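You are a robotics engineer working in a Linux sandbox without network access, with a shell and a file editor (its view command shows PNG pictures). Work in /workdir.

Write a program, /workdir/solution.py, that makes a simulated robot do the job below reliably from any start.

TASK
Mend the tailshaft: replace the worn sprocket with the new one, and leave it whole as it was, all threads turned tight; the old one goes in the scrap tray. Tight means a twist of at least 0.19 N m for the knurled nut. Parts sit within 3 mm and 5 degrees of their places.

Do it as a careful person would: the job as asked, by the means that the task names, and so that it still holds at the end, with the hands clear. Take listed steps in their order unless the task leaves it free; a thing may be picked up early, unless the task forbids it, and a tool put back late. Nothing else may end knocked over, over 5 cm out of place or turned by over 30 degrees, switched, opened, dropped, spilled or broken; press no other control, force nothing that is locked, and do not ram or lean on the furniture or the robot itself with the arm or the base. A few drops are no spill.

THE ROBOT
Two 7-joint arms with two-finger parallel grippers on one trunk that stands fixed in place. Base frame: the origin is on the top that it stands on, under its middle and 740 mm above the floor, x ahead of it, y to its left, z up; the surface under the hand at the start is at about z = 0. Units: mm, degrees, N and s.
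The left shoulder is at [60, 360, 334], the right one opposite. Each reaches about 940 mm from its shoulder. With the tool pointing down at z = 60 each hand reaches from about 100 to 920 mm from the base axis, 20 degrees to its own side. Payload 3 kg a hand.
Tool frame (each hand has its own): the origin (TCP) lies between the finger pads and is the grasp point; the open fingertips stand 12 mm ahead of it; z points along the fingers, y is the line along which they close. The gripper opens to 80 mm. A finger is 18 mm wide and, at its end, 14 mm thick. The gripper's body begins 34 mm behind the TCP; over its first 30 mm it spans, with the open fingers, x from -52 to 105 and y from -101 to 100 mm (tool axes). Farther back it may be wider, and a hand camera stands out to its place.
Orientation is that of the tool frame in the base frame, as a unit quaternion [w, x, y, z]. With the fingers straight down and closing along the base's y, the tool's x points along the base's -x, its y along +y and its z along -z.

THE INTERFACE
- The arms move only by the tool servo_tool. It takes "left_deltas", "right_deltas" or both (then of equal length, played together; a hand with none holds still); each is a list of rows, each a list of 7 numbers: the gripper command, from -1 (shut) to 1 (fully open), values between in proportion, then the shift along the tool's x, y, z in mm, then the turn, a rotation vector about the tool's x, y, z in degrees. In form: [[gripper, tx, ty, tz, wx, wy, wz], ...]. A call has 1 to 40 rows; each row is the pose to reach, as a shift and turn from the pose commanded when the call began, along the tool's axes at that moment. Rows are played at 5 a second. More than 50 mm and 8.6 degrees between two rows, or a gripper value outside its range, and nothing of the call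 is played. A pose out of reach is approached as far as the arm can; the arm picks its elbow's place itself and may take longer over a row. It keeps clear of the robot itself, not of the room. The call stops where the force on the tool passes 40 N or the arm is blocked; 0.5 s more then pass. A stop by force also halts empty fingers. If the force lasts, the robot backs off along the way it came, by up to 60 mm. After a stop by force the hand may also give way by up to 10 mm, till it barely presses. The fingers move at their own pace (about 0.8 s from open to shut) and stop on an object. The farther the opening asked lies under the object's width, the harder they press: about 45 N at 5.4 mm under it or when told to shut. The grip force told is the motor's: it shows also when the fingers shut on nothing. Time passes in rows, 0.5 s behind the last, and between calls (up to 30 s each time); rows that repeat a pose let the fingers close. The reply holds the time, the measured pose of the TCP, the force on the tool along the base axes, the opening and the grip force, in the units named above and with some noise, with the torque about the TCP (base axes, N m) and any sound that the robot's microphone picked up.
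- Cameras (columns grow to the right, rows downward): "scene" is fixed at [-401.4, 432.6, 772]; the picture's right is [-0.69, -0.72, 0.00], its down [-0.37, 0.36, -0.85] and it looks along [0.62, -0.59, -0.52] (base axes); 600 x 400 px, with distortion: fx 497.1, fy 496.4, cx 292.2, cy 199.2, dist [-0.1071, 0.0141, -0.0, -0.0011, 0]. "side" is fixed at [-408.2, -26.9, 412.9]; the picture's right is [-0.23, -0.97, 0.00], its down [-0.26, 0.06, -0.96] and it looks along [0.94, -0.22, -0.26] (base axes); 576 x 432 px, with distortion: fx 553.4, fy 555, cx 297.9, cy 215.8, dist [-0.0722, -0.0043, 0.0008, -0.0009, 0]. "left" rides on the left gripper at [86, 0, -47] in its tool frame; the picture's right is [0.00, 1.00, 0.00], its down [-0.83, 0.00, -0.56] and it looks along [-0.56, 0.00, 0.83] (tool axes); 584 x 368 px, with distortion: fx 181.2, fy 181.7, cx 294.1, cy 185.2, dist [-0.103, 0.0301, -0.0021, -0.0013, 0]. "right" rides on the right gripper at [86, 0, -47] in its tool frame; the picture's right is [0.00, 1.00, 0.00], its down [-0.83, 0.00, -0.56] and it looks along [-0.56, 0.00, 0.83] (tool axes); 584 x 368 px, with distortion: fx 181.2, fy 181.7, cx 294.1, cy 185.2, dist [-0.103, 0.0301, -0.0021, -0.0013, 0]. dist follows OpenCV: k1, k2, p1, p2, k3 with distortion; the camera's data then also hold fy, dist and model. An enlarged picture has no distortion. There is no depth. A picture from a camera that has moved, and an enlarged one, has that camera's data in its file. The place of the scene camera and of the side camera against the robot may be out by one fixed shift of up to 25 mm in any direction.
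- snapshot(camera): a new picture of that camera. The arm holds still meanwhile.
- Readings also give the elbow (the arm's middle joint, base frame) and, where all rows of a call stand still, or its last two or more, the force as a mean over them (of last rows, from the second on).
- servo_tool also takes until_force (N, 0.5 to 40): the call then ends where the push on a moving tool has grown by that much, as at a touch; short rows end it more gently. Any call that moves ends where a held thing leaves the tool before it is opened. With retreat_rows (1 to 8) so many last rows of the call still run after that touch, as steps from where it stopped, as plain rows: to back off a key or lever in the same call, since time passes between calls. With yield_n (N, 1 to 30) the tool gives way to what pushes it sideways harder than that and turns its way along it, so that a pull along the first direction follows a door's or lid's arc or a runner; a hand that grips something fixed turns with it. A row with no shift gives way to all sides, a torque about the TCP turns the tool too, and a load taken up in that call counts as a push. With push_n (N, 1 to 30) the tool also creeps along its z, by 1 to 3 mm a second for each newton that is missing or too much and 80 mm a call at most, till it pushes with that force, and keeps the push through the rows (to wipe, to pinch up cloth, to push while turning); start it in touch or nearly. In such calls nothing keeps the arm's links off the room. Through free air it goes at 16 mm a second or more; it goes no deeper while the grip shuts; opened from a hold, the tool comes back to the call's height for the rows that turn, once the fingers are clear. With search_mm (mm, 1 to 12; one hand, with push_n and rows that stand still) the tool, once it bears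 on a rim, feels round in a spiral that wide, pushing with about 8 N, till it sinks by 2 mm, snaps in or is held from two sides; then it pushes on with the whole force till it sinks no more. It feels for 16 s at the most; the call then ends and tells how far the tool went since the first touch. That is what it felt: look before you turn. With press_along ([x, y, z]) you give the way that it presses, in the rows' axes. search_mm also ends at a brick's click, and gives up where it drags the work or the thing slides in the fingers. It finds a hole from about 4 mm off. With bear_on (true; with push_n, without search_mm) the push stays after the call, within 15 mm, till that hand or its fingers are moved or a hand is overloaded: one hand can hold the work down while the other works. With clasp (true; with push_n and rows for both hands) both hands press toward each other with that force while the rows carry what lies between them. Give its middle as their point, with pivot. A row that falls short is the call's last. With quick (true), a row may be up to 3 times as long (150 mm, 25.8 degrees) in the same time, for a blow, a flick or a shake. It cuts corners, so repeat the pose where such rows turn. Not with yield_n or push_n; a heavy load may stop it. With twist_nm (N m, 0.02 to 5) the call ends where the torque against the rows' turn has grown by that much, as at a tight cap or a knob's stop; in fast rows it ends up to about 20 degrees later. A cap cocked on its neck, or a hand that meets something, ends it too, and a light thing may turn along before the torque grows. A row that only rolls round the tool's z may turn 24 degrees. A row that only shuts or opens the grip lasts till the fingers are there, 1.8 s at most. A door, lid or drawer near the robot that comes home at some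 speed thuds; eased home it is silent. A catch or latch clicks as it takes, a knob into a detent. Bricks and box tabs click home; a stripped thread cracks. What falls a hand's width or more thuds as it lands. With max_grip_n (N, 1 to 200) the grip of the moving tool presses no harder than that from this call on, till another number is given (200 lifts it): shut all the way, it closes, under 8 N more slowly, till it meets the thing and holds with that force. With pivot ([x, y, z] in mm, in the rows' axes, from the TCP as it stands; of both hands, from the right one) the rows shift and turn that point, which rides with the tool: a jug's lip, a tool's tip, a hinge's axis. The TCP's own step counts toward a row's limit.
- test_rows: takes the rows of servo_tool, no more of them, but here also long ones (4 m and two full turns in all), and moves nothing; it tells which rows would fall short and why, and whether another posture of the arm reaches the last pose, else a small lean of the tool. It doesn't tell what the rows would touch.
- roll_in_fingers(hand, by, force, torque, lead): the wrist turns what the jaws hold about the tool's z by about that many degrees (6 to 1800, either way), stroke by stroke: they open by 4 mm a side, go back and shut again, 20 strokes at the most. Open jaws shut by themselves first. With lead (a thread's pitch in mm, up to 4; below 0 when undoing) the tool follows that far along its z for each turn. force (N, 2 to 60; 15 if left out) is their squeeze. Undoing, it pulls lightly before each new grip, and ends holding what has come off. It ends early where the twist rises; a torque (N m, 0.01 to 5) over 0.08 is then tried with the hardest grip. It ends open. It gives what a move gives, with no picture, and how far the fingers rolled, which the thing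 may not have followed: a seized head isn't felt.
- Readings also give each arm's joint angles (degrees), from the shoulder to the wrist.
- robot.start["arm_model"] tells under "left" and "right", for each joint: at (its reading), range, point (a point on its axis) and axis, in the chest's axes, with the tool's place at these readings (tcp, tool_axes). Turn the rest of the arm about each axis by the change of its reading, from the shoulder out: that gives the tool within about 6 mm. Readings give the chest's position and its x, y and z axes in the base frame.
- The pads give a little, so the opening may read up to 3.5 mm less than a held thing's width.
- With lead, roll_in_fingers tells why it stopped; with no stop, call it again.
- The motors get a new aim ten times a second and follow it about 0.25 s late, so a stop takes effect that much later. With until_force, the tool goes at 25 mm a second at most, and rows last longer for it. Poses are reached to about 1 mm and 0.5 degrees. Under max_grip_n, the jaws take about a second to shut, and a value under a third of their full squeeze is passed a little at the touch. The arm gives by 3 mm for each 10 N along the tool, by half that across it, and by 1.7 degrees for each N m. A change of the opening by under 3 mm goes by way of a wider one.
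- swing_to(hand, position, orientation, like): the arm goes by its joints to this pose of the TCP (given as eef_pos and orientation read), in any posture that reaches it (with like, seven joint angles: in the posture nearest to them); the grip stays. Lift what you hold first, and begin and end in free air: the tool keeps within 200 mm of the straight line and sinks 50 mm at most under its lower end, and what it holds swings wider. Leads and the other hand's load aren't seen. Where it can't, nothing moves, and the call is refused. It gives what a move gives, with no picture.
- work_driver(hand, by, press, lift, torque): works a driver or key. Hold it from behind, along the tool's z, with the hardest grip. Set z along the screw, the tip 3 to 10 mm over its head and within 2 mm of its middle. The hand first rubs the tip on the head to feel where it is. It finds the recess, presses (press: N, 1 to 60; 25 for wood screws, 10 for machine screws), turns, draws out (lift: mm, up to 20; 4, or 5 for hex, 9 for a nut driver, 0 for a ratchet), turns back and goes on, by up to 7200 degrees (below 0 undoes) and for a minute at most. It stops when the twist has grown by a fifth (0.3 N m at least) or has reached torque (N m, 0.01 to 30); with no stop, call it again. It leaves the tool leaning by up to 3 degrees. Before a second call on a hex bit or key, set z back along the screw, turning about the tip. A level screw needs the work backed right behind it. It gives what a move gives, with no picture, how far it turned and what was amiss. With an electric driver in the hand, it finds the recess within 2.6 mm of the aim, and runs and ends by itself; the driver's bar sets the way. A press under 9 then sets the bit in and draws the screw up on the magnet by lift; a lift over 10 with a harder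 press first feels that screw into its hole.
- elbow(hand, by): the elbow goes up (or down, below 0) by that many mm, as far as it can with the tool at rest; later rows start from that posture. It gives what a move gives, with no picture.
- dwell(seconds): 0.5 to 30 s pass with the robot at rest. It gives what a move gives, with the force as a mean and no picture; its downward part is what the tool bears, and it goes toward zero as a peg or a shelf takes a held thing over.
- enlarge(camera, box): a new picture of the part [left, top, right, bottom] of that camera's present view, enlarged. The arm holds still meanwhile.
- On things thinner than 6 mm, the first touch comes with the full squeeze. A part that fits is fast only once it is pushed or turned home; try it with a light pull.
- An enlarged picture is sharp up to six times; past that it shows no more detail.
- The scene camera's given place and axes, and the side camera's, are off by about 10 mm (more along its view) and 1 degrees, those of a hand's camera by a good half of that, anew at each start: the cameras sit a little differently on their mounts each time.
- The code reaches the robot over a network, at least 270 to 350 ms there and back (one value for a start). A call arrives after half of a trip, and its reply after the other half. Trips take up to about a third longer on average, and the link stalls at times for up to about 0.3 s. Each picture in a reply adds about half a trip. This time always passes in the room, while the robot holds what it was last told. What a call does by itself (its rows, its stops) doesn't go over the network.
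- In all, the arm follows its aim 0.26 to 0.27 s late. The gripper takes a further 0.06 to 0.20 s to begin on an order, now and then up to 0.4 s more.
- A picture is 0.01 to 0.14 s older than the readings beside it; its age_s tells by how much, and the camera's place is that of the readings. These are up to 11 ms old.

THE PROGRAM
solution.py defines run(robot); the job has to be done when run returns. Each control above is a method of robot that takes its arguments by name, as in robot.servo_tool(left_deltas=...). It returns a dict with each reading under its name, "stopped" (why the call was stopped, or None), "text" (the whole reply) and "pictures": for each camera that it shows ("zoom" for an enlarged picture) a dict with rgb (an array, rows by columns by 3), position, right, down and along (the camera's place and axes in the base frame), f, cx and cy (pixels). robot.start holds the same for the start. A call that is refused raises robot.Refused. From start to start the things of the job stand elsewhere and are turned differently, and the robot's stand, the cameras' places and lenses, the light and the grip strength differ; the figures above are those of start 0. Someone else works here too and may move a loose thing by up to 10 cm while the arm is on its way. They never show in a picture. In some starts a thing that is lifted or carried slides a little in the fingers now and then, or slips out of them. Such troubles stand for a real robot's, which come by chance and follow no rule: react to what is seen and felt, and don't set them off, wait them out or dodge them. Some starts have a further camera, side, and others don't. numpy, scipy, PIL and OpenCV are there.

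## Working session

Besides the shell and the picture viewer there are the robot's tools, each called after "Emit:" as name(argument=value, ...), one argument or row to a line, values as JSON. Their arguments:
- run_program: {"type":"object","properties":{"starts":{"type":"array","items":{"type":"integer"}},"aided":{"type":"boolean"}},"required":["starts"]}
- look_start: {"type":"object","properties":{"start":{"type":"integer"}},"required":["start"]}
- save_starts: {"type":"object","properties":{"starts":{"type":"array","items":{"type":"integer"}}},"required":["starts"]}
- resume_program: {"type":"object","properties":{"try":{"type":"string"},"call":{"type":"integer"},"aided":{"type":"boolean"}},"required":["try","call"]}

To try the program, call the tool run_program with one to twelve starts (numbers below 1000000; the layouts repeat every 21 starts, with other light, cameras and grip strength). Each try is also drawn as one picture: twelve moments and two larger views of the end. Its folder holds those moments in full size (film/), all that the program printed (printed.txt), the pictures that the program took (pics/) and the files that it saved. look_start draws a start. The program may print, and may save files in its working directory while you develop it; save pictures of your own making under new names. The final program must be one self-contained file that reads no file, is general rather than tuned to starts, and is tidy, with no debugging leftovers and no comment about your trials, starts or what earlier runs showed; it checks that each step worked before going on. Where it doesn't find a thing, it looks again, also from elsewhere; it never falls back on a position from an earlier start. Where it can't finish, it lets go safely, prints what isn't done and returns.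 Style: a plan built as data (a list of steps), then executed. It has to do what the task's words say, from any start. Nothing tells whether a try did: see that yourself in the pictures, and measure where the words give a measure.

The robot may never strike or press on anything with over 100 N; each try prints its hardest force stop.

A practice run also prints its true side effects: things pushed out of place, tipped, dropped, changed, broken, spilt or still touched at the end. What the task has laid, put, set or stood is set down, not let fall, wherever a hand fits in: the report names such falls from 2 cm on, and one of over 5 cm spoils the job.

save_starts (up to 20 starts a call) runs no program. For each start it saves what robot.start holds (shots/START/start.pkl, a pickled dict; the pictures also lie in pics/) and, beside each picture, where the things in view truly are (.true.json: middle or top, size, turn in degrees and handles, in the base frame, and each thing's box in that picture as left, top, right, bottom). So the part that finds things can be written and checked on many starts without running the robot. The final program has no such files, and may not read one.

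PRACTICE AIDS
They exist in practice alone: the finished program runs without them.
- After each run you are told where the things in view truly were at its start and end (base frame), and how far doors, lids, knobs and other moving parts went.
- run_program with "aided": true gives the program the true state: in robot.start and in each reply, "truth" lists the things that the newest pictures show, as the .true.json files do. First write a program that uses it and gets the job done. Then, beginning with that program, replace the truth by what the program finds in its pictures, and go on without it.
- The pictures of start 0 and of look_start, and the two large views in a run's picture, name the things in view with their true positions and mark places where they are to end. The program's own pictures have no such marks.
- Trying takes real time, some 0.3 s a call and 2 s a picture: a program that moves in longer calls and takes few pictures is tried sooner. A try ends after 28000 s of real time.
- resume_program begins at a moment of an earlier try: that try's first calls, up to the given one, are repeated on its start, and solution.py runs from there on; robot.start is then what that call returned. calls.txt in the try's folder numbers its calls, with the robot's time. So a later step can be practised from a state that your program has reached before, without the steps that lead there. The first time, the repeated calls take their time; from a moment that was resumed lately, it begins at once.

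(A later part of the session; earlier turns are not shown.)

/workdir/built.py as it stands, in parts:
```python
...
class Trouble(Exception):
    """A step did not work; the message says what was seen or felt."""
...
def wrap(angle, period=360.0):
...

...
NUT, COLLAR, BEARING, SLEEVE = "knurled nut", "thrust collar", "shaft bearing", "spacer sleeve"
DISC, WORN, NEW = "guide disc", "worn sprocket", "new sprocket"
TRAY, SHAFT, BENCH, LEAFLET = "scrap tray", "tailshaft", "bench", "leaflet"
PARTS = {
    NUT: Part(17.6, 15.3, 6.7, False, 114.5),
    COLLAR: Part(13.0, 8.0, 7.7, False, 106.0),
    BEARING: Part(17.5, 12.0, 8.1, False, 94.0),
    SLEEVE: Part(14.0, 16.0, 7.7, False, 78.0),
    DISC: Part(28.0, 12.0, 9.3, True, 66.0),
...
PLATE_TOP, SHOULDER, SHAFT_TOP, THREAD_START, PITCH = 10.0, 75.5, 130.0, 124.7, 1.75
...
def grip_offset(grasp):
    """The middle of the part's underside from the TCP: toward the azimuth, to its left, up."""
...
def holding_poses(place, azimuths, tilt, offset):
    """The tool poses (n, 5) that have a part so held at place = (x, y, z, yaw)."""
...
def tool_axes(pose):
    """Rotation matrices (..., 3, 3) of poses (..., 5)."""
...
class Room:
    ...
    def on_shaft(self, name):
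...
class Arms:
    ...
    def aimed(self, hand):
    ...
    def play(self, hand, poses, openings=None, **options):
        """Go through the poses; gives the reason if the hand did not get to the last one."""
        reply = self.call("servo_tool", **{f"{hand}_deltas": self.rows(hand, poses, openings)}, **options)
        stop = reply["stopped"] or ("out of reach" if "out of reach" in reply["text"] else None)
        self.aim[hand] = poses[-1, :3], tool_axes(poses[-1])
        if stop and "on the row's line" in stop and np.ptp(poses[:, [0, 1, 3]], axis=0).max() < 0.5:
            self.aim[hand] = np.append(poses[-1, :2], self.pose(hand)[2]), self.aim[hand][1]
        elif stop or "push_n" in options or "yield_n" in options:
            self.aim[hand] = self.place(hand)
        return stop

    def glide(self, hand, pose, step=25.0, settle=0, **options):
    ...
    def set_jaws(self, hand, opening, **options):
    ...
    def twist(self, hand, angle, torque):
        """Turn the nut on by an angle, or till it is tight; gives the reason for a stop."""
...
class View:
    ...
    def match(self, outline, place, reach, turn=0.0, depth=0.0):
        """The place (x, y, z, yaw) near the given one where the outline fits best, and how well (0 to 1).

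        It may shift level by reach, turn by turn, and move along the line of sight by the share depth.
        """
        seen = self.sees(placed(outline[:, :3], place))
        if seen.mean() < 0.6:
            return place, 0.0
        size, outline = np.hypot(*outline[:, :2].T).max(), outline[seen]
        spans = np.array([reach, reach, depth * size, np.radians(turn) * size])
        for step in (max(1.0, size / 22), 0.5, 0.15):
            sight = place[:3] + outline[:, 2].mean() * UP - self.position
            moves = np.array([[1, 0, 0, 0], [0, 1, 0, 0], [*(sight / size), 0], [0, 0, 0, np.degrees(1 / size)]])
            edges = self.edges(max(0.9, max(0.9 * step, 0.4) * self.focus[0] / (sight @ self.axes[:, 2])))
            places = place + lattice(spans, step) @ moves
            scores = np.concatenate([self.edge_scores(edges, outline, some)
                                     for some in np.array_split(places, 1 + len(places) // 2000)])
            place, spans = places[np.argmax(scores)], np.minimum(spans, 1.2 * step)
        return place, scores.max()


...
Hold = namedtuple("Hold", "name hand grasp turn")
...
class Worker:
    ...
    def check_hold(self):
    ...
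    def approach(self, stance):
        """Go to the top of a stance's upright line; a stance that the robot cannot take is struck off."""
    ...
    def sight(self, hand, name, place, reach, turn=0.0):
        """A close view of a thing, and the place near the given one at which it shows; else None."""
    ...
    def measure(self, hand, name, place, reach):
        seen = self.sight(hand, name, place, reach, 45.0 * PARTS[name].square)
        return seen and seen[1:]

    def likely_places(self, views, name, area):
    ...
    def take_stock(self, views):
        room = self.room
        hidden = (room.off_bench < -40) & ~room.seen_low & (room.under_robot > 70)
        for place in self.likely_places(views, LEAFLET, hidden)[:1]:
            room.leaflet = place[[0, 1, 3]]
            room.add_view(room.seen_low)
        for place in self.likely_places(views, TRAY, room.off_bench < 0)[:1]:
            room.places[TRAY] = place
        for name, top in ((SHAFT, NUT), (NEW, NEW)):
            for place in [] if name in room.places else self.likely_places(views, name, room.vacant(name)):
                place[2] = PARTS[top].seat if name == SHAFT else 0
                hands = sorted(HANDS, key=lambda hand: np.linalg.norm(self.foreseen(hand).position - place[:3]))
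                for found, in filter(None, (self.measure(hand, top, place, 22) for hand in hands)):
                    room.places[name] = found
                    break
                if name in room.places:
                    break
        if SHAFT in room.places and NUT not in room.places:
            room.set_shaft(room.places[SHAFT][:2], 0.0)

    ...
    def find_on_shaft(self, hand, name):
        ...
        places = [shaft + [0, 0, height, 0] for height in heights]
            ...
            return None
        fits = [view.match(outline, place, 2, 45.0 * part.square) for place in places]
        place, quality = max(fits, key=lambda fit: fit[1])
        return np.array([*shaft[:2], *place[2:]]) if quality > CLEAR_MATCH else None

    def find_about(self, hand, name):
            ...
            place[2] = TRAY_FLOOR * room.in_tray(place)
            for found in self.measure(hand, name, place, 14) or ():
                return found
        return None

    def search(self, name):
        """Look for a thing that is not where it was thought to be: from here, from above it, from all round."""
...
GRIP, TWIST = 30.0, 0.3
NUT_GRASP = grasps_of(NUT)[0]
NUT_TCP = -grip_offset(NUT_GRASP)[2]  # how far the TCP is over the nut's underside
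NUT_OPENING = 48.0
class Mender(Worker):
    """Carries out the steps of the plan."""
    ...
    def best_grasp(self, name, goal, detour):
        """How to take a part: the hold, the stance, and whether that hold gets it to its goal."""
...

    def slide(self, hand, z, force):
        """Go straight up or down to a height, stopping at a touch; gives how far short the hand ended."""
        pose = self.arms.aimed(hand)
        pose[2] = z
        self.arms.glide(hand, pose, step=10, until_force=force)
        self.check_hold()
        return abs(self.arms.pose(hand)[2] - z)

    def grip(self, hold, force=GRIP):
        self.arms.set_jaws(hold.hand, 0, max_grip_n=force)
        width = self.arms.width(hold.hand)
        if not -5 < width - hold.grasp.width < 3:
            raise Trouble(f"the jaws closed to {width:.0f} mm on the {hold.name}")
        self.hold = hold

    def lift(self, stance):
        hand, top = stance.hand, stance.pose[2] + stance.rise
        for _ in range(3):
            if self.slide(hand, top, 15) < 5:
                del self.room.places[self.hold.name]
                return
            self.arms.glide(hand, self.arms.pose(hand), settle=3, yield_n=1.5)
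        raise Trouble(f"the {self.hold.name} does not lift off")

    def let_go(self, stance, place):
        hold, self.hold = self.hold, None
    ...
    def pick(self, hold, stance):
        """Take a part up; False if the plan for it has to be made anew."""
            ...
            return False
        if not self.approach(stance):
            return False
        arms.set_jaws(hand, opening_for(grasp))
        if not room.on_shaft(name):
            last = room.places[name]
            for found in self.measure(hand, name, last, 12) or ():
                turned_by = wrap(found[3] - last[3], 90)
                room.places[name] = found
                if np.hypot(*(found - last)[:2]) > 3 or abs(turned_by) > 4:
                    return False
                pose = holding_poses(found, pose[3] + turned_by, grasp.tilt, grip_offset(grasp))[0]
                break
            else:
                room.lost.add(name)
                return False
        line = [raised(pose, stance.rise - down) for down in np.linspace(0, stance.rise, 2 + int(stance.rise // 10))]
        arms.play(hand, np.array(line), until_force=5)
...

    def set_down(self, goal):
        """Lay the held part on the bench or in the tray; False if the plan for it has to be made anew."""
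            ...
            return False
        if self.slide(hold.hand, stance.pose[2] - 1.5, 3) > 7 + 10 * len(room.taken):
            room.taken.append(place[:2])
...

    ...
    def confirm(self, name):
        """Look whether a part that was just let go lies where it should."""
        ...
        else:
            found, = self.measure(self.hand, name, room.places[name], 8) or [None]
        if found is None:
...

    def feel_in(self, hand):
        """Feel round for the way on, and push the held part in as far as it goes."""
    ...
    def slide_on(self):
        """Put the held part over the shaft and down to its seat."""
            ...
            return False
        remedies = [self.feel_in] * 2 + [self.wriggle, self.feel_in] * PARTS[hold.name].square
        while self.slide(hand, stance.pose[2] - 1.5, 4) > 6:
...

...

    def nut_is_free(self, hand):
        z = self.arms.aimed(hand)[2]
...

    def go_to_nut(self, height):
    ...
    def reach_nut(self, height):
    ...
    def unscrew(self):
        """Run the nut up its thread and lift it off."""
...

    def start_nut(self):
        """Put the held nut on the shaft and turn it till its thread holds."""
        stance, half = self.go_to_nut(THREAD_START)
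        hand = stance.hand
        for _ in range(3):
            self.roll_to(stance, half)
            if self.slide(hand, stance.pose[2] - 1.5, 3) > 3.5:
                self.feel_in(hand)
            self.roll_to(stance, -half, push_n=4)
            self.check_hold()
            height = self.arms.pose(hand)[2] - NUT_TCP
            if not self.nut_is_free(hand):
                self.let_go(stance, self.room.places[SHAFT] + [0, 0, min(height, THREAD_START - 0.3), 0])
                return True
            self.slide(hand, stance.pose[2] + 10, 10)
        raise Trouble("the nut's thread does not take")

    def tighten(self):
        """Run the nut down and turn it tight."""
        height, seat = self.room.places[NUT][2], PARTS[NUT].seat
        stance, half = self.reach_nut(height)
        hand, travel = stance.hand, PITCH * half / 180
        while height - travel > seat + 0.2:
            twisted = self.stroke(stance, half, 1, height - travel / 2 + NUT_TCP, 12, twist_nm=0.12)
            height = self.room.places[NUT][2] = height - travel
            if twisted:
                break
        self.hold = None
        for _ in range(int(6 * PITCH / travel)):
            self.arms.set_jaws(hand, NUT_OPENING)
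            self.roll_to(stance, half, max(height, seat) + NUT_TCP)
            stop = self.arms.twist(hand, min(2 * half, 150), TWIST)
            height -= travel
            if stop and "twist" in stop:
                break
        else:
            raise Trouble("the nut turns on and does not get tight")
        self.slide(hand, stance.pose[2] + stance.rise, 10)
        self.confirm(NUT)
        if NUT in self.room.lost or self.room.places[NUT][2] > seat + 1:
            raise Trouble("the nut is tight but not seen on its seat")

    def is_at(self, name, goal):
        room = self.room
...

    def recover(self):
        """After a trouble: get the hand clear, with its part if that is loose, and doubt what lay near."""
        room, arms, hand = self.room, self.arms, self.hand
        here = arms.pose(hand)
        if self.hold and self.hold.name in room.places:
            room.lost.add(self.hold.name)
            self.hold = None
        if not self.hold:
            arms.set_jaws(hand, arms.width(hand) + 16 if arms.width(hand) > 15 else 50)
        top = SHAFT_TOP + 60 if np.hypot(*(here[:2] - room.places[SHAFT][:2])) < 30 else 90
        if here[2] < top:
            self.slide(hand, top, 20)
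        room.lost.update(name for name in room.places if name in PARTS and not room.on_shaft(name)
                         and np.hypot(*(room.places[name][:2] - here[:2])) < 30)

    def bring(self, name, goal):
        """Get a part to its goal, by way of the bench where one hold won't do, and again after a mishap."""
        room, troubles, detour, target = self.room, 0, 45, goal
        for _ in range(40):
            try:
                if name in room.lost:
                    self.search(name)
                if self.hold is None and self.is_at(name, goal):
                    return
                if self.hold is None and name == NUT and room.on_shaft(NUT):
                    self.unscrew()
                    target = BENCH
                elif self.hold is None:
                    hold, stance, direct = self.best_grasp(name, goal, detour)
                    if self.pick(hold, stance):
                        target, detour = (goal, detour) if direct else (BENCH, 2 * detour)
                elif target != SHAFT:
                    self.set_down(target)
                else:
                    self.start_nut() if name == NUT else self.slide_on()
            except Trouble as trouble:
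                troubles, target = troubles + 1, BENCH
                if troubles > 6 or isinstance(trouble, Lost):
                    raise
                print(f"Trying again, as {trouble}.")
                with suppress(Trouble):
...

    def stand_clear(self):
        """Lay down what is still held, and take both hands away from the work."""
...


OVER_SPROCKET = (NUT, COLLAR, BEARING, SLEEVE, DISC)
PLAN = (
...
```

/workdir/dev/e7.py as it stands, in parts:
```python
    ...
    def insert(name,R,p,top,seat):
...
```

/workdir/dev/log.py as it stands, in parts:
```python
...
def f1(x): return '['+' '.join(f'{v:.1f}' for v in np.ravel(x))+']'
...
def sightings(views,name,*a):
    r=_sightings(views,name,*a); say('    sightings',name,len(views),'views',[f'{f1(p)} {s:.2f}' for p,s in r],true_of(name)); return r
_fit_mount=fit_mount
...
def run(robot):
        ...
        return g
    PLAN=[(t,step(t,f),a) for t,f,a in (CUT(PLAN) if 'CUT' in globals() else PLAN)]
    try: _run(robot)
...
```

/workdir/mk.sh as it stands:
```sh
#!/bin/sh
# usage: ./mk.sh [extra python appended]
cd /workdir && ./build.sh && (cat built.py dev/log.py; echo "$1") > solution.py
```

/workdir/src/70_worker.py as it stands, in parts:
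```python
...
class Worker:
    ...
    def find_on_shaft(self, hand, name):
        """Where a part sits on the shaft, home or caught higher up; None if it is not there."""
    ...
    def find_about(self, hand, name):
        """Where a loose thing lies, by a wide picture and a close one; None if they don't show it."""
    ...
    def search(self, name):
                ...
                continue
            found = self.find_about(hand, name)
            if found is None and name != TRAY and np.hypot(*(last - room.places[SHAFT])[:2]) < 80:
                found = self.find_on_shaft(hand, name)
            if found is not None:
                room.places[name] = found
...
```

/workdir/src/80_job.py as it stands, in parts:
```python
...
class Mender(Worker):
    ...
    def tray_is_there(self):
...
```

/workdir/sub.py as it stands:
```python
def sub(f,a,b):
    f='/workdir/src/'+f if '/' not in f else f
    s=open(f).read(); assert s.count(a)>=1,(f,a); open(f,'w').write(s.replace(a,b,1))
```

View /workdir/viz/a.png

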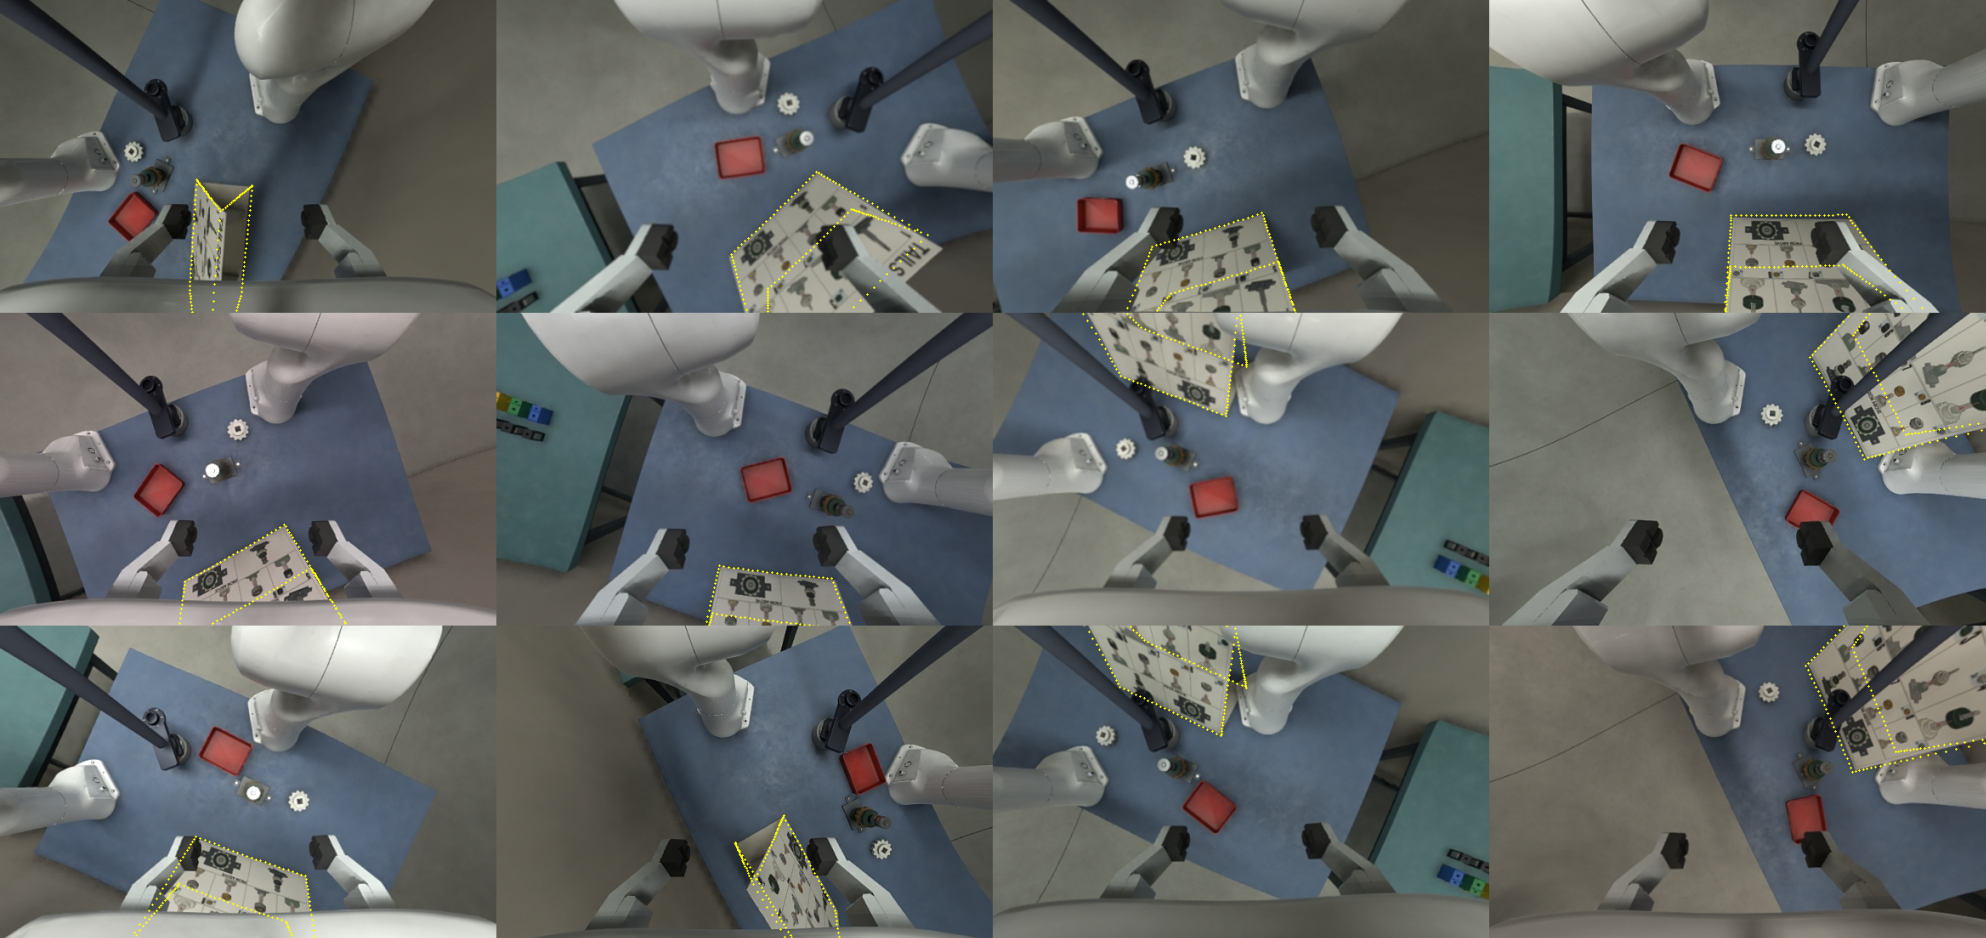

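```bash
cd /workdir; cat > /tmp/e2.py <<'EOF'
import sys; sys.path.insert(0,'/workdir')
from sub import sub
sub('50_motion.py','''        self.aim[hand] = poses[-1, :3], tool_axes(poses[-1])
''','''        self.aim[hand] = poses[-1, :3], tool_axes(poses[-1])
        if openings is not None:
            self.opening[hand] = openings[-1]
''')
sub('70_worker.py','''        return seen and seen[1:]
''','''        return seen[1] if seen else None
''')
sub('70_worker.py','''                for found, in filter(None, (self.measure(hand, top, place, 22) for hand in hands)):
                    room.places[name] = found
                    break
                if name in room.places:
                    break
''','''                seen = next(filter(None, (self.sight(hand, top, place, 22, 45.0 * (name == NEW)) for hand in hands)), None)
                if seen:
                    room.places[name] = seen[1]
                    break
''')
sub('70_worker.py','''            for found in self.measure(hand, name, place, 14) or ():
                return found
''','''            found = self.measure(hand, name, place, 14)
            if found is not None:
                return found
''')
sub('70_worker.py','''        fits = [view.match(outline, place, 2, 45.0 * part.square) for place in places]
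''','''        screens, fits = view.screens, []
        for place in places:
            stem = [[*shaft[:2], z, 7.5] for z in np.arange(place[2] + part.height + 8, SHAFT_TOP, 4)]
            view.screens = np.vstack([screens] + stem)
            fits.append(view.match(outline, place, 2, 45.0 * part.square))
''')
sub('60_vision.py','if seen.mean() < 0.6:','if seen.mean() < 0.5:')
s=open('/workdir/src/80_job.py').read()
def rep(a,b,new):
    global s
    i=s.index(a); j=s.index(b,i) if b else len(s); s=s[:i]+new+s[j:]
rep('    def slide(self','    def lift(self','''    def slide(self, hand, z, force):
        """Go straight up or down to a height, stopping at a touch; gives how far short the hand ended."""
        pose = self.arms.aimed(hand)
        pose[2] = z
        self.arms.glide(hand, pose, step=10, until_force=force)
        self.check_hold()
        return abs(self.arms.pose(hand)[2] - z)

    def lower(self, stance, force):
        """Lower the held part till it touches; gives how far over the stance's height that was."""
        self.slide(stance.hand, stance.pose[2] - 3, force)
        return self.arms.pose(stance.hand)[2] - stance.pose[2]

    def grip(self, hold, force=GRIP, way_there=()):
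        """Go through the poses on the way there with the jaws open, and shut them on the part."""
        hand = hold.hand
        poses = [*way_there] or [self.arms.aimed(hand)]
        self.arms.play(hand, np.array(poses + poses[-1:]), [self.arms.opening[hand]] * len(poses) + [0],
                       max_grip_n=force)
        width = self.arms.width(hand)
        if not -5 < width - hold.grasp.width < 3:
            raise Trouble(f"the jaws closed to {width:.0f} mm on the {hold.name}")
        self.hold = hold

''')
rep('''            last = room.places[name]
            for found in''','        line = [raised','''            last = room.places[name]
            found = self.measure(hand, name, last, 12)
            if found is None:
                room.lost.add(name)
                return False
            room.places[name], turned_by = found, wrap(found[3] - last[3], 90)
            if np.hypot(*(found - last)[:2]) > 3 or abs(turned_by) > 4:
                return False
            pose = holding_poses(found, pose[3] + turned_by, grasp.tilt, grip_offset(grasp))[0]
''')
s=s.replace('''        if self.slide(hold.hand, stance.pose[2] - 1.5, 3) > 7 + 10 * len(room.taken):''','''        if self.lower(stance, 3) > 5.5 + 10 * len(room.taken):''')
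s=s.replace('''            found, = self.measure(self.hand, name, room.places[name], 8) or [None]''','''            found = self.measure(self.hand, name, room.places[name], 8)''')
rep('        remedies = [self.feel_in]','    def nut_is_free','''        over = self.lower(stance, 4)
        remedies = [self.feel_in] * 2 + [self.wriggle, self.feel_in] * PARTS[hold.name].square
        for count, remedy in enumerate(remedies):
            if over < (4.5 if count else 2):
                break
            remedy(hand)
            over = self.lower(stance, 4)
        if over > 4.5:
            raise Trouble(f"the {hold.name} does not go down the shaft")
        self.let_go(stance, place)
        if abs(over) > 2:
            self.confirm(hold.name)

    def rolling(self, stance, angle, z=None):
        """Poses that bring the upright hand to the height z and roll it to an angle from the stance's."""
        pose = self.arms.aimed(stance.hand)
        start = wrap(pose[3] - stance.pose[3])
        angles = np.linspace(start, angle, 1 + int(np.ceil(abs(angle - start) / 23.9)))
        rolls = [[*stance.pose[:2], pose[2] if z is None else z, stance.pose[3] + a, 0] for a in angles]
        return np.vstack([pose, rolls])

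    def stroke(self, stance, half, way, z, force, **options):
        """Grip the nut at the height z and turn it one stroke, clockwise if way is 1; it stays gripped."""
        self.hold, self.arms.opening[stance.hand] = None, NUT_OPENING
        self.grip(Hold(NUT, stance.hand, NUT_GRASP, 0.0), force, self.rolling(stance, way * half, z))
        return self.arms.play(stance.hand, self.rolling(stance, -way * half)[1:], **options)

''')
s=s.replace('''        if not self.approach(stance):
            return False
        over = self.lower''','''        if not self.approach(stance):
            return
        over = self.lower''')
rep('    def start_nut','    def is_at','''    def start_nut(self):
        """Put the held nut on the shaft and turn it till its thread holds."""
        stance, half = self.go_to_nut(THREAD_START)
        hand = stance.hand
        for _ in range(3):
            self.arms.play(hand, self.rolling(stance, half))
            if self.lower(stance, 3) > 2:
                self.feel_in(hand)
            self.arms.play(hand, self.rolling(stance, -half), push_n=4)
            self.check_hold()
            height = self.arms.pose(hand)[2] - NUT_TCP
            if not self.nut_is_free(hand):
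                return self.let_go(stance, self.room.places[SHAFT] + [0, 0, min(height, THREAD_START - 0.3), 0])
            self.slide(hand, stance.pose[2] + 10, 10)
        raise Trouble("the nut's thread does not take")

    def tighten(self):
        """Run the nut down, turn it tight, and see that it is on its seat."""
        self.bring(NUT, SHAFT)
        place, seat = self.room.places[NUT], PARTS[NUT].seat
        stance, half = self.reach_nut(place[2])
        hand, travel, twisted = stance.hand, PITCH * half / 180, None
        while place[2] - travel > seat + 0.2 and not twisted:
            twisted = self.stroke(stance, half, 1, place[2] - travel / 2 + NUT_TCP, 12, twist_nm=0.12)
            place[2] -= travel
        self.hold, angle = None, min(2 * half, 150)
        for _ in range(int((place[2] - seat + 3 * PITCH) / travel)):
            self.arms.opening[hand] = NUT_OPENING
            self.arms.play(hand, self.rolling(stance, half, place[2] + NUT_TCP))
            if "twist" in (self.arms.twist(hand, angle, TWIST) or ""):
                break
            place[2] = max(place[2] - PITCH * angle / 360, seat)
        else:
            raise Trouble("the nut turns on and does not get tight")
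        self.slide(hand, stance.pose[2] + stance.rise, 10)
        self.search(NUT)
        if self.room.places[NUT][2] > seat + 1:
            self.bring(NUT, BENCH)
            raise Trouble("the nut got tight above its seat")

''')
rep('    def recover','    def stand_clear','''    def recover(self):
        """After a trouble: get the hand clear, with its part if that is loose, and doubt what lay near."""
        room, arms, hand = self.room, self.arms, self.hand
        here = arms.pose(hand)
        if self.hold and self.hold.name in room.places:
            room.lost.add(self.hold.name)
            self.hold = None
        if not self.hold:
            arms.set_jaws(hand, arms.width(hand) + 16 if arms.width(hand) > 15 else 50)
        near = [name for name, place in room.places.items() if np.hypot(*(place[:2] - here[:2])) < 30]
        top = SHAFT_TOP + 60 if SHAFT in near else 90
        if here[2] < top:
            self.slide(hand, top, 20)
        room.lost.update(name for name in near if name in PARTS and not room.on_shaft(name))

    def bring(self, name, goal):
        """Get a part to its goal, by way of the bench where one hold won't do."""
        room, detour, target = self.room, 45, BENCH
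        for _ in range(40):
            if self.hold and target != SHAFT:
                self.set_down(target)
            elif self.hold:
                self.start_nut() if name == NUT else self.slide_on()
            elif name in room.lost:
                self.search(name)
            elif self.is_at(name, goal):
                return
            elif name == NUT and room.on_shaft(NUT):
                self.unscrew()
            else:
                hold, stance, direct = self.best_grasp(name, goal, detour)
                if self.pick(hold, stance):
                    target, detour = (goal, detour) if direct else (BENCH, 2 * detour)
        raise Trouble(f"the {name} did not get there")

    def make_sure(self, name, goal):
        """Look whether a part is still at its goal, and bring it back if it is not."""
        if not self.hold:
            self.search(name)
        self.bring(name, goal)

    def carry_out(self, step):
        """Do a step, and again after a mishap."""
        for tries_left in reversed(range(step.tries)):
            try:
                return step.action(self, *step.arguments)
            except Trouble as trouble:
                if not tries_left or isinstance(trouble, Lost):
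                    raise
                print(f"Trying again, as {trouble}.")
                with suppress(Trouble):
                    self.recover()

''')
rep('OVER_SPROCKET =',None,'''Step = namedtuple("Step", "text action arguments tries")
OVER_SPROCKET = (NUT, COLLAR, BEARING, SLEEVE, DISC)
PLAN = [
    Step("find the things", Mender.survey, (), 2),
    Step("measure the shaft", Mender.get_ready, (), 2),
    *(Step(f"take the {name} off", Mender.bring, (name, BENCH), 7) for name in OVER_SPROCKET),
    Step(f"lay the {WORN} in the {TRAY}", Mender.bring, (WORN, TRAY), 7),
    *(Step(f"put the {name} on", Mender.bring, (name, SHAFT), 7) for name in (NEW, *reversed(OVER_SPROCKET))),
    Step(f"tighten the {NUT}", Mender.tighten, (), 4),
    Step(f"see that the {WORN} still lies in the {TRAY}", Mender.make_sure, (WORN, TRAY), 3),
]


def run(robot):
    mender = Mender(robot)
    for index, step in enumerate(PLAN):
        try:
            mender.carry_out(step)
        except (Trouble, robot.Refused) as trouble:
            print(f"Stopped, as {trouble}. Not done: " + "; ".join(left.text for left in PLAN[index:]) + ".")
            break
    else:
        print("The tailshaft is mended.")
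    mender.stand_clear()
''')
open('/workdir/src/80_job.py','w').write(s)
d=open('/workdir/dev/log.py').read()
d=d.replace("PLAN=[(t,step(t,f),a) for t,f,a in (CUT(PLAN) if 'CUT' in globals() else PLAN)]","PLAN=[x._replace(action=step(x.text,x.action)) for x in (CUT(PLAN) if 'CUT' in globals() else PLAN)]")
d=d.replace("[f'{f1(p)} {s:.2f}' for p,s in r]","[f'{f1(p)} {s:.2f}' for p,s in r[:3]]")
open('/workdir/dev/log.py','w').write(d)
EOF
python3 /tmp/e2.py; ./mk.sh "JPG=1"; python3 -m pyflakes built.py 2>&1 | head; grep -n "return False\|return True" src/80_job.py; sed -n '/def set_down/,/def tray_is/p' src/80_job.py
```

```text
1625 built.py
python3.13: No module named pyflakes
145:            return False
147:            return False
154:                return False
157:                return False
166:        return True
175:            return False
177:            return False
181:            return False
186:        return True
191:            return True
193:        return False
335:            return False
    def set_down(self, goal):
        """Lay the held part on the bench or in the tray; False if the plan for it has to be made anew."""
        room, hold = self.room, self.hold
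        stance, place = self.delivery(hold, goal) or (None, None)
        if stance is None:
            raise Trouble(f"there is no room to lay the {hold.name} down")
        if not self.approach(stance):
            return False
        if goal == TRAY and not self.tray_is_there():
            return False
        if self.lower(stance, 3) > 5.5 + 10 * len(room.taken):
            room.taken.append(place[:2])
            self.slide(hold.hand, stance.pose[2] + stance.rise, 10)
            return False
        room.taken.clear()
        self.let_go(stance, place)
        if goal == TRAY:
            self.confirm(hold.name)
        return True

    def tray_is_there(self):
```

```bash
cd /workdir; cat > /tmp/e3.py <<'EOF'
import sys; sys.path.insert(0,'/workdir')
from sub import sub
sub('80_job.py','''        """Lay the held part on the bench or in the tray; False if the plan for it has to be made anew."""''','''        """Lay the held part on the bench or in the tray; it stays held if the place turns out not to do."""''')
sub('80_job.py','''        if not self.approach(stance):
            return False
        if goal == TRAY and not self.tray_is_there():
            return False
        if self.lower(stance, 3) > 5.5 + 10 * len(room.taken):
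            room.taken.append(place[:2])
            self.slide(hold.hand, stance.pose[2] + stance.rise, 10)
            return False
''','''        if not self.approach(stance) or goal == TRAY and not self.tray_is_there():
            return
        if self.lower(stance, 3) > 5.5 + 10 * len(room.taken):
            room.taken.append(place[:2])
            self.slide(hold.hand, stance.pose[2] + stance.rise, 10)
            return
''')
sub('80_job.py','''            self.confirm(hold.name)
        return True

    def tray_is''','''            self.confirm(hold.name)

    def tray_is''')
sub('70_worker.py','''            found = self.find_about(hand, name)
            if found is None and name != TRAY and np.hypot(*(last - room.places[SHAFT])[:2]) < 80:
                found = self.find_on_shaft(hand, name)
''','''            by_shaft = name != TRAY and np.hypot(*(last - room.places[SHAFT])[:2]) < 30
            found = self.find_on_shaft(hand, name) if by_shaft else None
            if found is None:
                found = self.find_about(hand, name)
''')
EOF
python3 /tmp/e3.py; ./mk.sh "JPG=1"
cat > dev/lg.sh <<'EOF'
#!/bin/sh
# usage: dev/lg.sh rundir [from to]   compact log;  no range: only the notable lines
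f=/workdir/runs/$1/log.txt
if [ -n "$2" ]; then awk -v a=$2 -v b=$3 '{t=$1+0; if (t>=a && t<=b) print}' $f | grep -v "test_rows . deltas=[0-9]* *$" | sed 's/servo_tool/sv/; s/deltas=/n/; s/stopped in row/row/; s/([a-z]* hand)//; s/  */ /g' | cut -c1-${W:-190}
else grep -E "=====|TROUBLE|REFUSED|!!|Trace|Error|search \(|wriggle|short|calibrate|recover|confirm|force on the tool passed|blocked|left the" $f | sed 's/servo_tool/sv/; s/deltas=/n/; s/  */ /g; s/===== //' | cut -c1-${W:-170} | awk '/^ ?[0-9.]+ (take|put|lay|find|measure|tighten|see) /{printf "%s:%s ", int($1), substr($2,1,1) substr($4,1,2) substr($5,1,3); next} {print ""; print}' | grep -v '^$'; echo; fi
EOF
chmod +x dev/lg.sh
```

```text
1623 built.py
```

Emit:
run_program(
  starts=[0,2,8,9,14,18],
  aided=true,
)

```text
start 0: the program ran to its end; ended at 735 s after 345 calls; force stops 0; side effects: none; picture: runs/018_start0/film.png
truly, at the start (base frame, mm): guide disc middle [223.0, -202.0, 32.0], turned -45.0 degrees; new sprocket middle [289.0, -107.0, 14.0], turned -156.0 degrees; guide disc middle [223.0, -202.0, 72.0], turned -45.0 degrees; spacer sleeve middle [223.0, -202.0, 86.0], turned -45.0 degrees; shaft bearing middle [223.0, -202.0, 100.0], turned -45.0 degrees; thrust collar middle [223.0, -202.0, 110.0], turned -45.0 degrees; knurled nut middle [223.0, -202.0, 122.0], turned -45.0 degrees; worn sprocket middle [223.0, -202.0, 52.0], turned -45.0 degrees; scrap tray top [370.0, -308.0, 4.0], turned -46.0 degrees; leaflet middle [507.0, 10.0, 133.0], turned -62.0 degrees; scrap tray middle [370.0, -308.0, 15.0], turned -46.0 degrees
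truly, at the end (base frame, mm): guide disc middle [223.0, -202.0, 32.0], turned -46.0 degrees; new sprocket middle [223.0, -201.0, 52.0], turned -135.0 degrees; guide disc middle [223.0, -202.0, 72.0], turned -45.0 degrees; spacer sleeve middle [223.0, -202.0, 86.0], turned -103.0 degrees; shaft bearing middle [223.0, -202.0, 100.0], turned -31.0 degrees; thrust collar middle [222.0, -201.0, 110.0], turned -46.0 degrees; knurled nut middle [223.0, -202.0, 122.0], turned 57.0 degrees; worn sprocket middle [370.0, -298.0, 18.0], turned 0.0 degrees; scrap tray top [370.0, -308.0, 4.0], turned -46.0 degrees
Trying again, as the worn sprocket has left the fingers.
The tailshaft is mended.

start 2: the program ran to its end; ended at 741 s after 344 calls; force stops 0; side effects: none; picture: runs/018_start2/film.png
truly, at the start (base frame, mm): guide disc middle [152.0, -131.0, 32.0], turned -45.0 degrees; new sprocket middle [41.0, -189.0, 14.0], turned 33.0 degrees; guide disc middle [152.0, -131.0, 72.0], turned -45.0 degrees; spacer sleeve middle [152.0, -131.0, 86.0], turned -45.0 degrees; shaft bearing middle [152.0, -131.0, 100.0], turned -45.0 degrees; thrust collar middle [152.0, -131.0, 110.0], turned -45.0 degrees; knurled nut middle [152.0, -131.0, 122.0], turned -45.0 degrees; worn sprocket middle [152.0, -131.0, 52.0], turned -45.0 degrees; scrap tray top [260.0, -276.0, 4.0], turned -61.0 degrees; leaflet middle [446.0, -17.0, 133.0], turned -25.0 degrees
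truly, at the end (base frame, mm): guide disc middle [152.0, -131.0, 32.0], turned -45.0 degrees; new sprocket middle [152.0, -131.0, 52.0], turned -135.0 degrees; guide disc middle [152.0, -131.0, 72.0], turned -45.0 degrees; spacer sleeve middle [152.0, -131.0, 86.0], turned -91.0 degrees; shaft bearing middle [152.0, -131.0, 100.0], turned -60.0 degrees; thrust collar middle [152.0, -132.0, 110.0], turned -68.0 degrees; knurled nut middle [152.0, -131.0, 122.0], turned -149.0 degrees; worn sprocket middle [249.0, -261.0, 18.0], turned -89.0 degrees; scrap tray top [260.0, -276.0, 4.0], turned -61.0 degrees
The tailshaft is mended.

start 8: the program ran to its end; ended at 343 s after 160 calls; force stops 0; side effects: none; picture: runs/018_start8/film.png
truly, at the start (base frame, mm): guide disc middle [215.0, 0.0, 32.0], turned -90.0 degrees; new sprocket middle [100.0, -24.0, 14.0], turned 89.0 degrees; guide disc middle [215.0, 0.0, 72.0], turned -90.0 degrees; spacer sleeve middle [215.0, 0.0, 86.0], turned -90.0 degrees; shaft bearing middle [215.0, 0.0, 100.0], turned -90.0 degrees; thrust collar middle [215.0, 0.0, 110.0], turned -90.0 degrees; knurled nut middle [215.0, 0.0, 122.0], turned -90.0 degrees; worn sprocket middle [215.0, 0.0, 52.0], turned -90.0 degrees; scrap tray top [269.0, -249.0, 4.0], turned -105.0 degrees; leaflet middle [546.0, -100.0, 133.0], turned -97.0 degrees; scrap tray middle [269.0, -249.0, 15.0], turned -105.0 degrees
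truly, at the end (base frame, mm): guide disc middle [215.0, 0.0, 32.0], turned -90.0 degrees; new sprocket middle [100.0, -24.0, 14.0], turned 89.0 degrees; guide disc middle [340.0, 200.0, 6.0], turned -136.0 degrees; spacer sleeve middle [400.0, 0.0, 8.0], turned -123.0 degrees; shaft bearing middle [381.0, -79.0, 6.0], turned -165.0 degrees; thrust collar middle [360.0, 102.0, 4.0], turned -141.0 degrees; knurled nut middle [240.0, 180.0, 8.0], turned 168.0 degrees; worn sprocket middle [268.0, -244.0, 18.0], turned -30.0 degrees; scrap tray top [269.0, -249.0, 4.0], turned -105.0 degrees
Trying again, as no hand has room to take the new sprocket.
Trying again, as no hand has room to take the new sprocket.
Trying again, as no hand has room to take the new sprocket.
Trying again, as no hand has room to take the new sprocket.
Trying again, as no hand has room to take the new sprocket.
Trying again, as no hand has room to take the new sprocket.
Stopped, as no hand has room to take the new sprocket. Not done: put the new sprocket on; put the guide disc on; put the spacer sleeve on; put the shaft bearing on; put the thrust collar on; put the knurled nut on; tighten the knurled nut; see that the worn sprocket still lies in the scrap tray.

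start 9: the program ran to its end; ended at 482 s after 238 calls; force stops 4, the hardest at 40 N; side effects: none; picture: runs/018_start9/film.png
truly, at the start (base frame, mm): guide disc middle [131.0, 11.0, 32.0], turned 45.0 degrees; new sprocket middle [36.0, -161.0, 14.0], turned -75.0 degrees; guide disc middle [131.0, 11.0, 72.0], turned 45.0 degrees; spacer sleeve middle [131.0, 11.0, 86.0], turned 45.0 degrees; shaft bearing middle [131.0, 11.0, 100.0], turned 45.0 degrees; thrust collar middle [131.0, 11.0, 110.0], turned 45.0 degrees; knurled nut middle [131.0, 11.0, 122.0], turned 45.0 degrees; worn sprocket middle [131.0, 11.0, 52.0], turned 45.0 degrees; scrap tray top [303.0, 79.0, 4.0], turned 81.0 degrees
truly, at the end (base frame, mm): guide disc middle [131.0, 11.0, 32.0], turned 45.0 degrees; new sprocket middle [-10.0, -218.0, 14.0], turned -72.0 degrees; guide disc middle [339.0, 239.0, 6.0], turned 15.0 degrees; spacer sleeve middle [239.0, 240.0, 8.0], turned -25.0 degrees; shaft bearing middle [200.0, -140.0, 6.0], turned 109.0 degrees; thrust collar middle [279.0, -59.0, 4.0], turned -53.0 degrees; knurled nut middle [181.0, 181.0, 8.0], turned 95.0 degrees; worn sprocket middle [303.0, 81.0, 18.0], turned 11.0 degrees; scrap tray top [303.0, 79.0, 4.0], turned 81.0 degrees
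Trying again, as the views of the new sprocket from the left hand do not agree.
Stopped, as row 1 steps farther than a row can; nothing moved. Not done: put the new sprocket on; put the guide disc on; put the spacer sleeve on; put the shaft bearing on; put the thrust collar on; put the knurled nut on; tighten the knurled nut; see that the worn sprocket still lies in the scrap tray.

start 14: the program ran to its end; ended at 690 s after 303 calls; force stops 0; side effects: none; picture: runs/018_start14/film.png
truly, at the start (base frame, mm): guide disc middle [223.0, 202.0, 32.0], turned -135.0 degrees; new sprocket middle [196.0, 430.0, 14.0], turned -36.0 degrees; guide disc middle [223.0, 202.0, 72.0], turned -135.0 degrees; spacer sleeve middle [223.0, 202.0, 86.0], turned -135.0 degrees; shaft bearing middle [223.0, 202.0, 100.0], turned -135.0 degrees; thrust collar middle [223.0, 202.0, 110.0], turned -135.0 degrees; knurled nut middle [223.0, 202.0, 122.0], turned -135.0 degrees; worn sprocket middle [223.0, 202.0, 52.0], turned -135.0 degrees; scrap tray top [64.0, 164.0, 4.0], turned -141.0 degrees
truly, at the end (base frame, mm): guide disc middle [223.0, 202.0, 32.0], turned -136.0 degrees; new sprocket middle [223.0, 202.0, 52.0], turned -45.0 degrees; guide disc middle [223.0, 201.0, 72.0], turned -134.0 degrees; spacer sleeve middle [223.0, 202.0, 86.0], turned 151.0 degrees; shaft bearing middle [222.0, 201.0, 100.0], turned -150.0 degrees; thrust collar middle [223.0, 201.0, 110.0], turned -159.0 degrees; knurled nut middle [223.0, 202.0, 122.0], turned 23.0 degrees; worn sprocket middle [66.0, 161.0, 18.0], turned -179.0 degrees; scrap tray top [64.0, 164.0, 4.0], turned -141.0 degrees
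The tailshaft is mended.

start 18: the program ran to its end; ended at 670 s after 296 calls; force stops 0; side effects: none; picture: runs/018_start18/film.png
truly, at the start (base frame, mm): guide disc middle [215.0, 100.0, 32.0], turned -90.0 degrees; new sprocket middle [116.0, 26.0, 14.0], turned -98.0 degrees; guide disc middle [215.0, 100.0, 72.0], turned -90.0 degrees; spacer sleeve middle [215.0, 100.0, 86.0], turned -90.0 degrees; shaft bearing middle [215.0, 100.0, 100.0], turned -90.0 degrees; thrust collar middle [215.0, 100.0, 110.0], turned -90.0 degrees; knurled nut middle [215.0, 100.0, 122.0], turned -90.0 degrees; worn sprocket middle [215.0, 100.0, 52.0], turned -90.0 degrees; scrap tray top [186.0, -164.0, 4.0], turned -78.0 degrees; leaflet middle [585.0, -21.0, 133.0], turned -99.0 degrees
truly, at the end (base frame, mm): guide disc middle [215.0, 100.0, 32.0], turned -91.0 degrees; new sprocket middle [215.0, 100.0, 52.0], turned 0.0 degrees; guide disc middle [215.0, 100.0, 72.0], turned -90.0 degrees; spacer sleeve middle [216.0, 100.0, 86.0], turned -93.0 degrees; shaft bearing middle [215.0, 100.0, 100.0], turned -105.0 degrees; thrust collar middle [215.0, 100.0, 110.0], turned -144.0 degrees; knurled nut middle [215.0, 100.0, 122.0], turned -76.0 degrees; worn sprocket middle [186.0, -164.0, 18.0], turned -179.0 degrees; scrap tray top [186.0, -164.0, 4.0], turned -78.0 degrees
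The tailshaft is mended.
```

```bash
ls /workdir/runs | tail -6
```

```text
018_start0
018_start14
018_start18
018_start2
018_start8
018_start9
```

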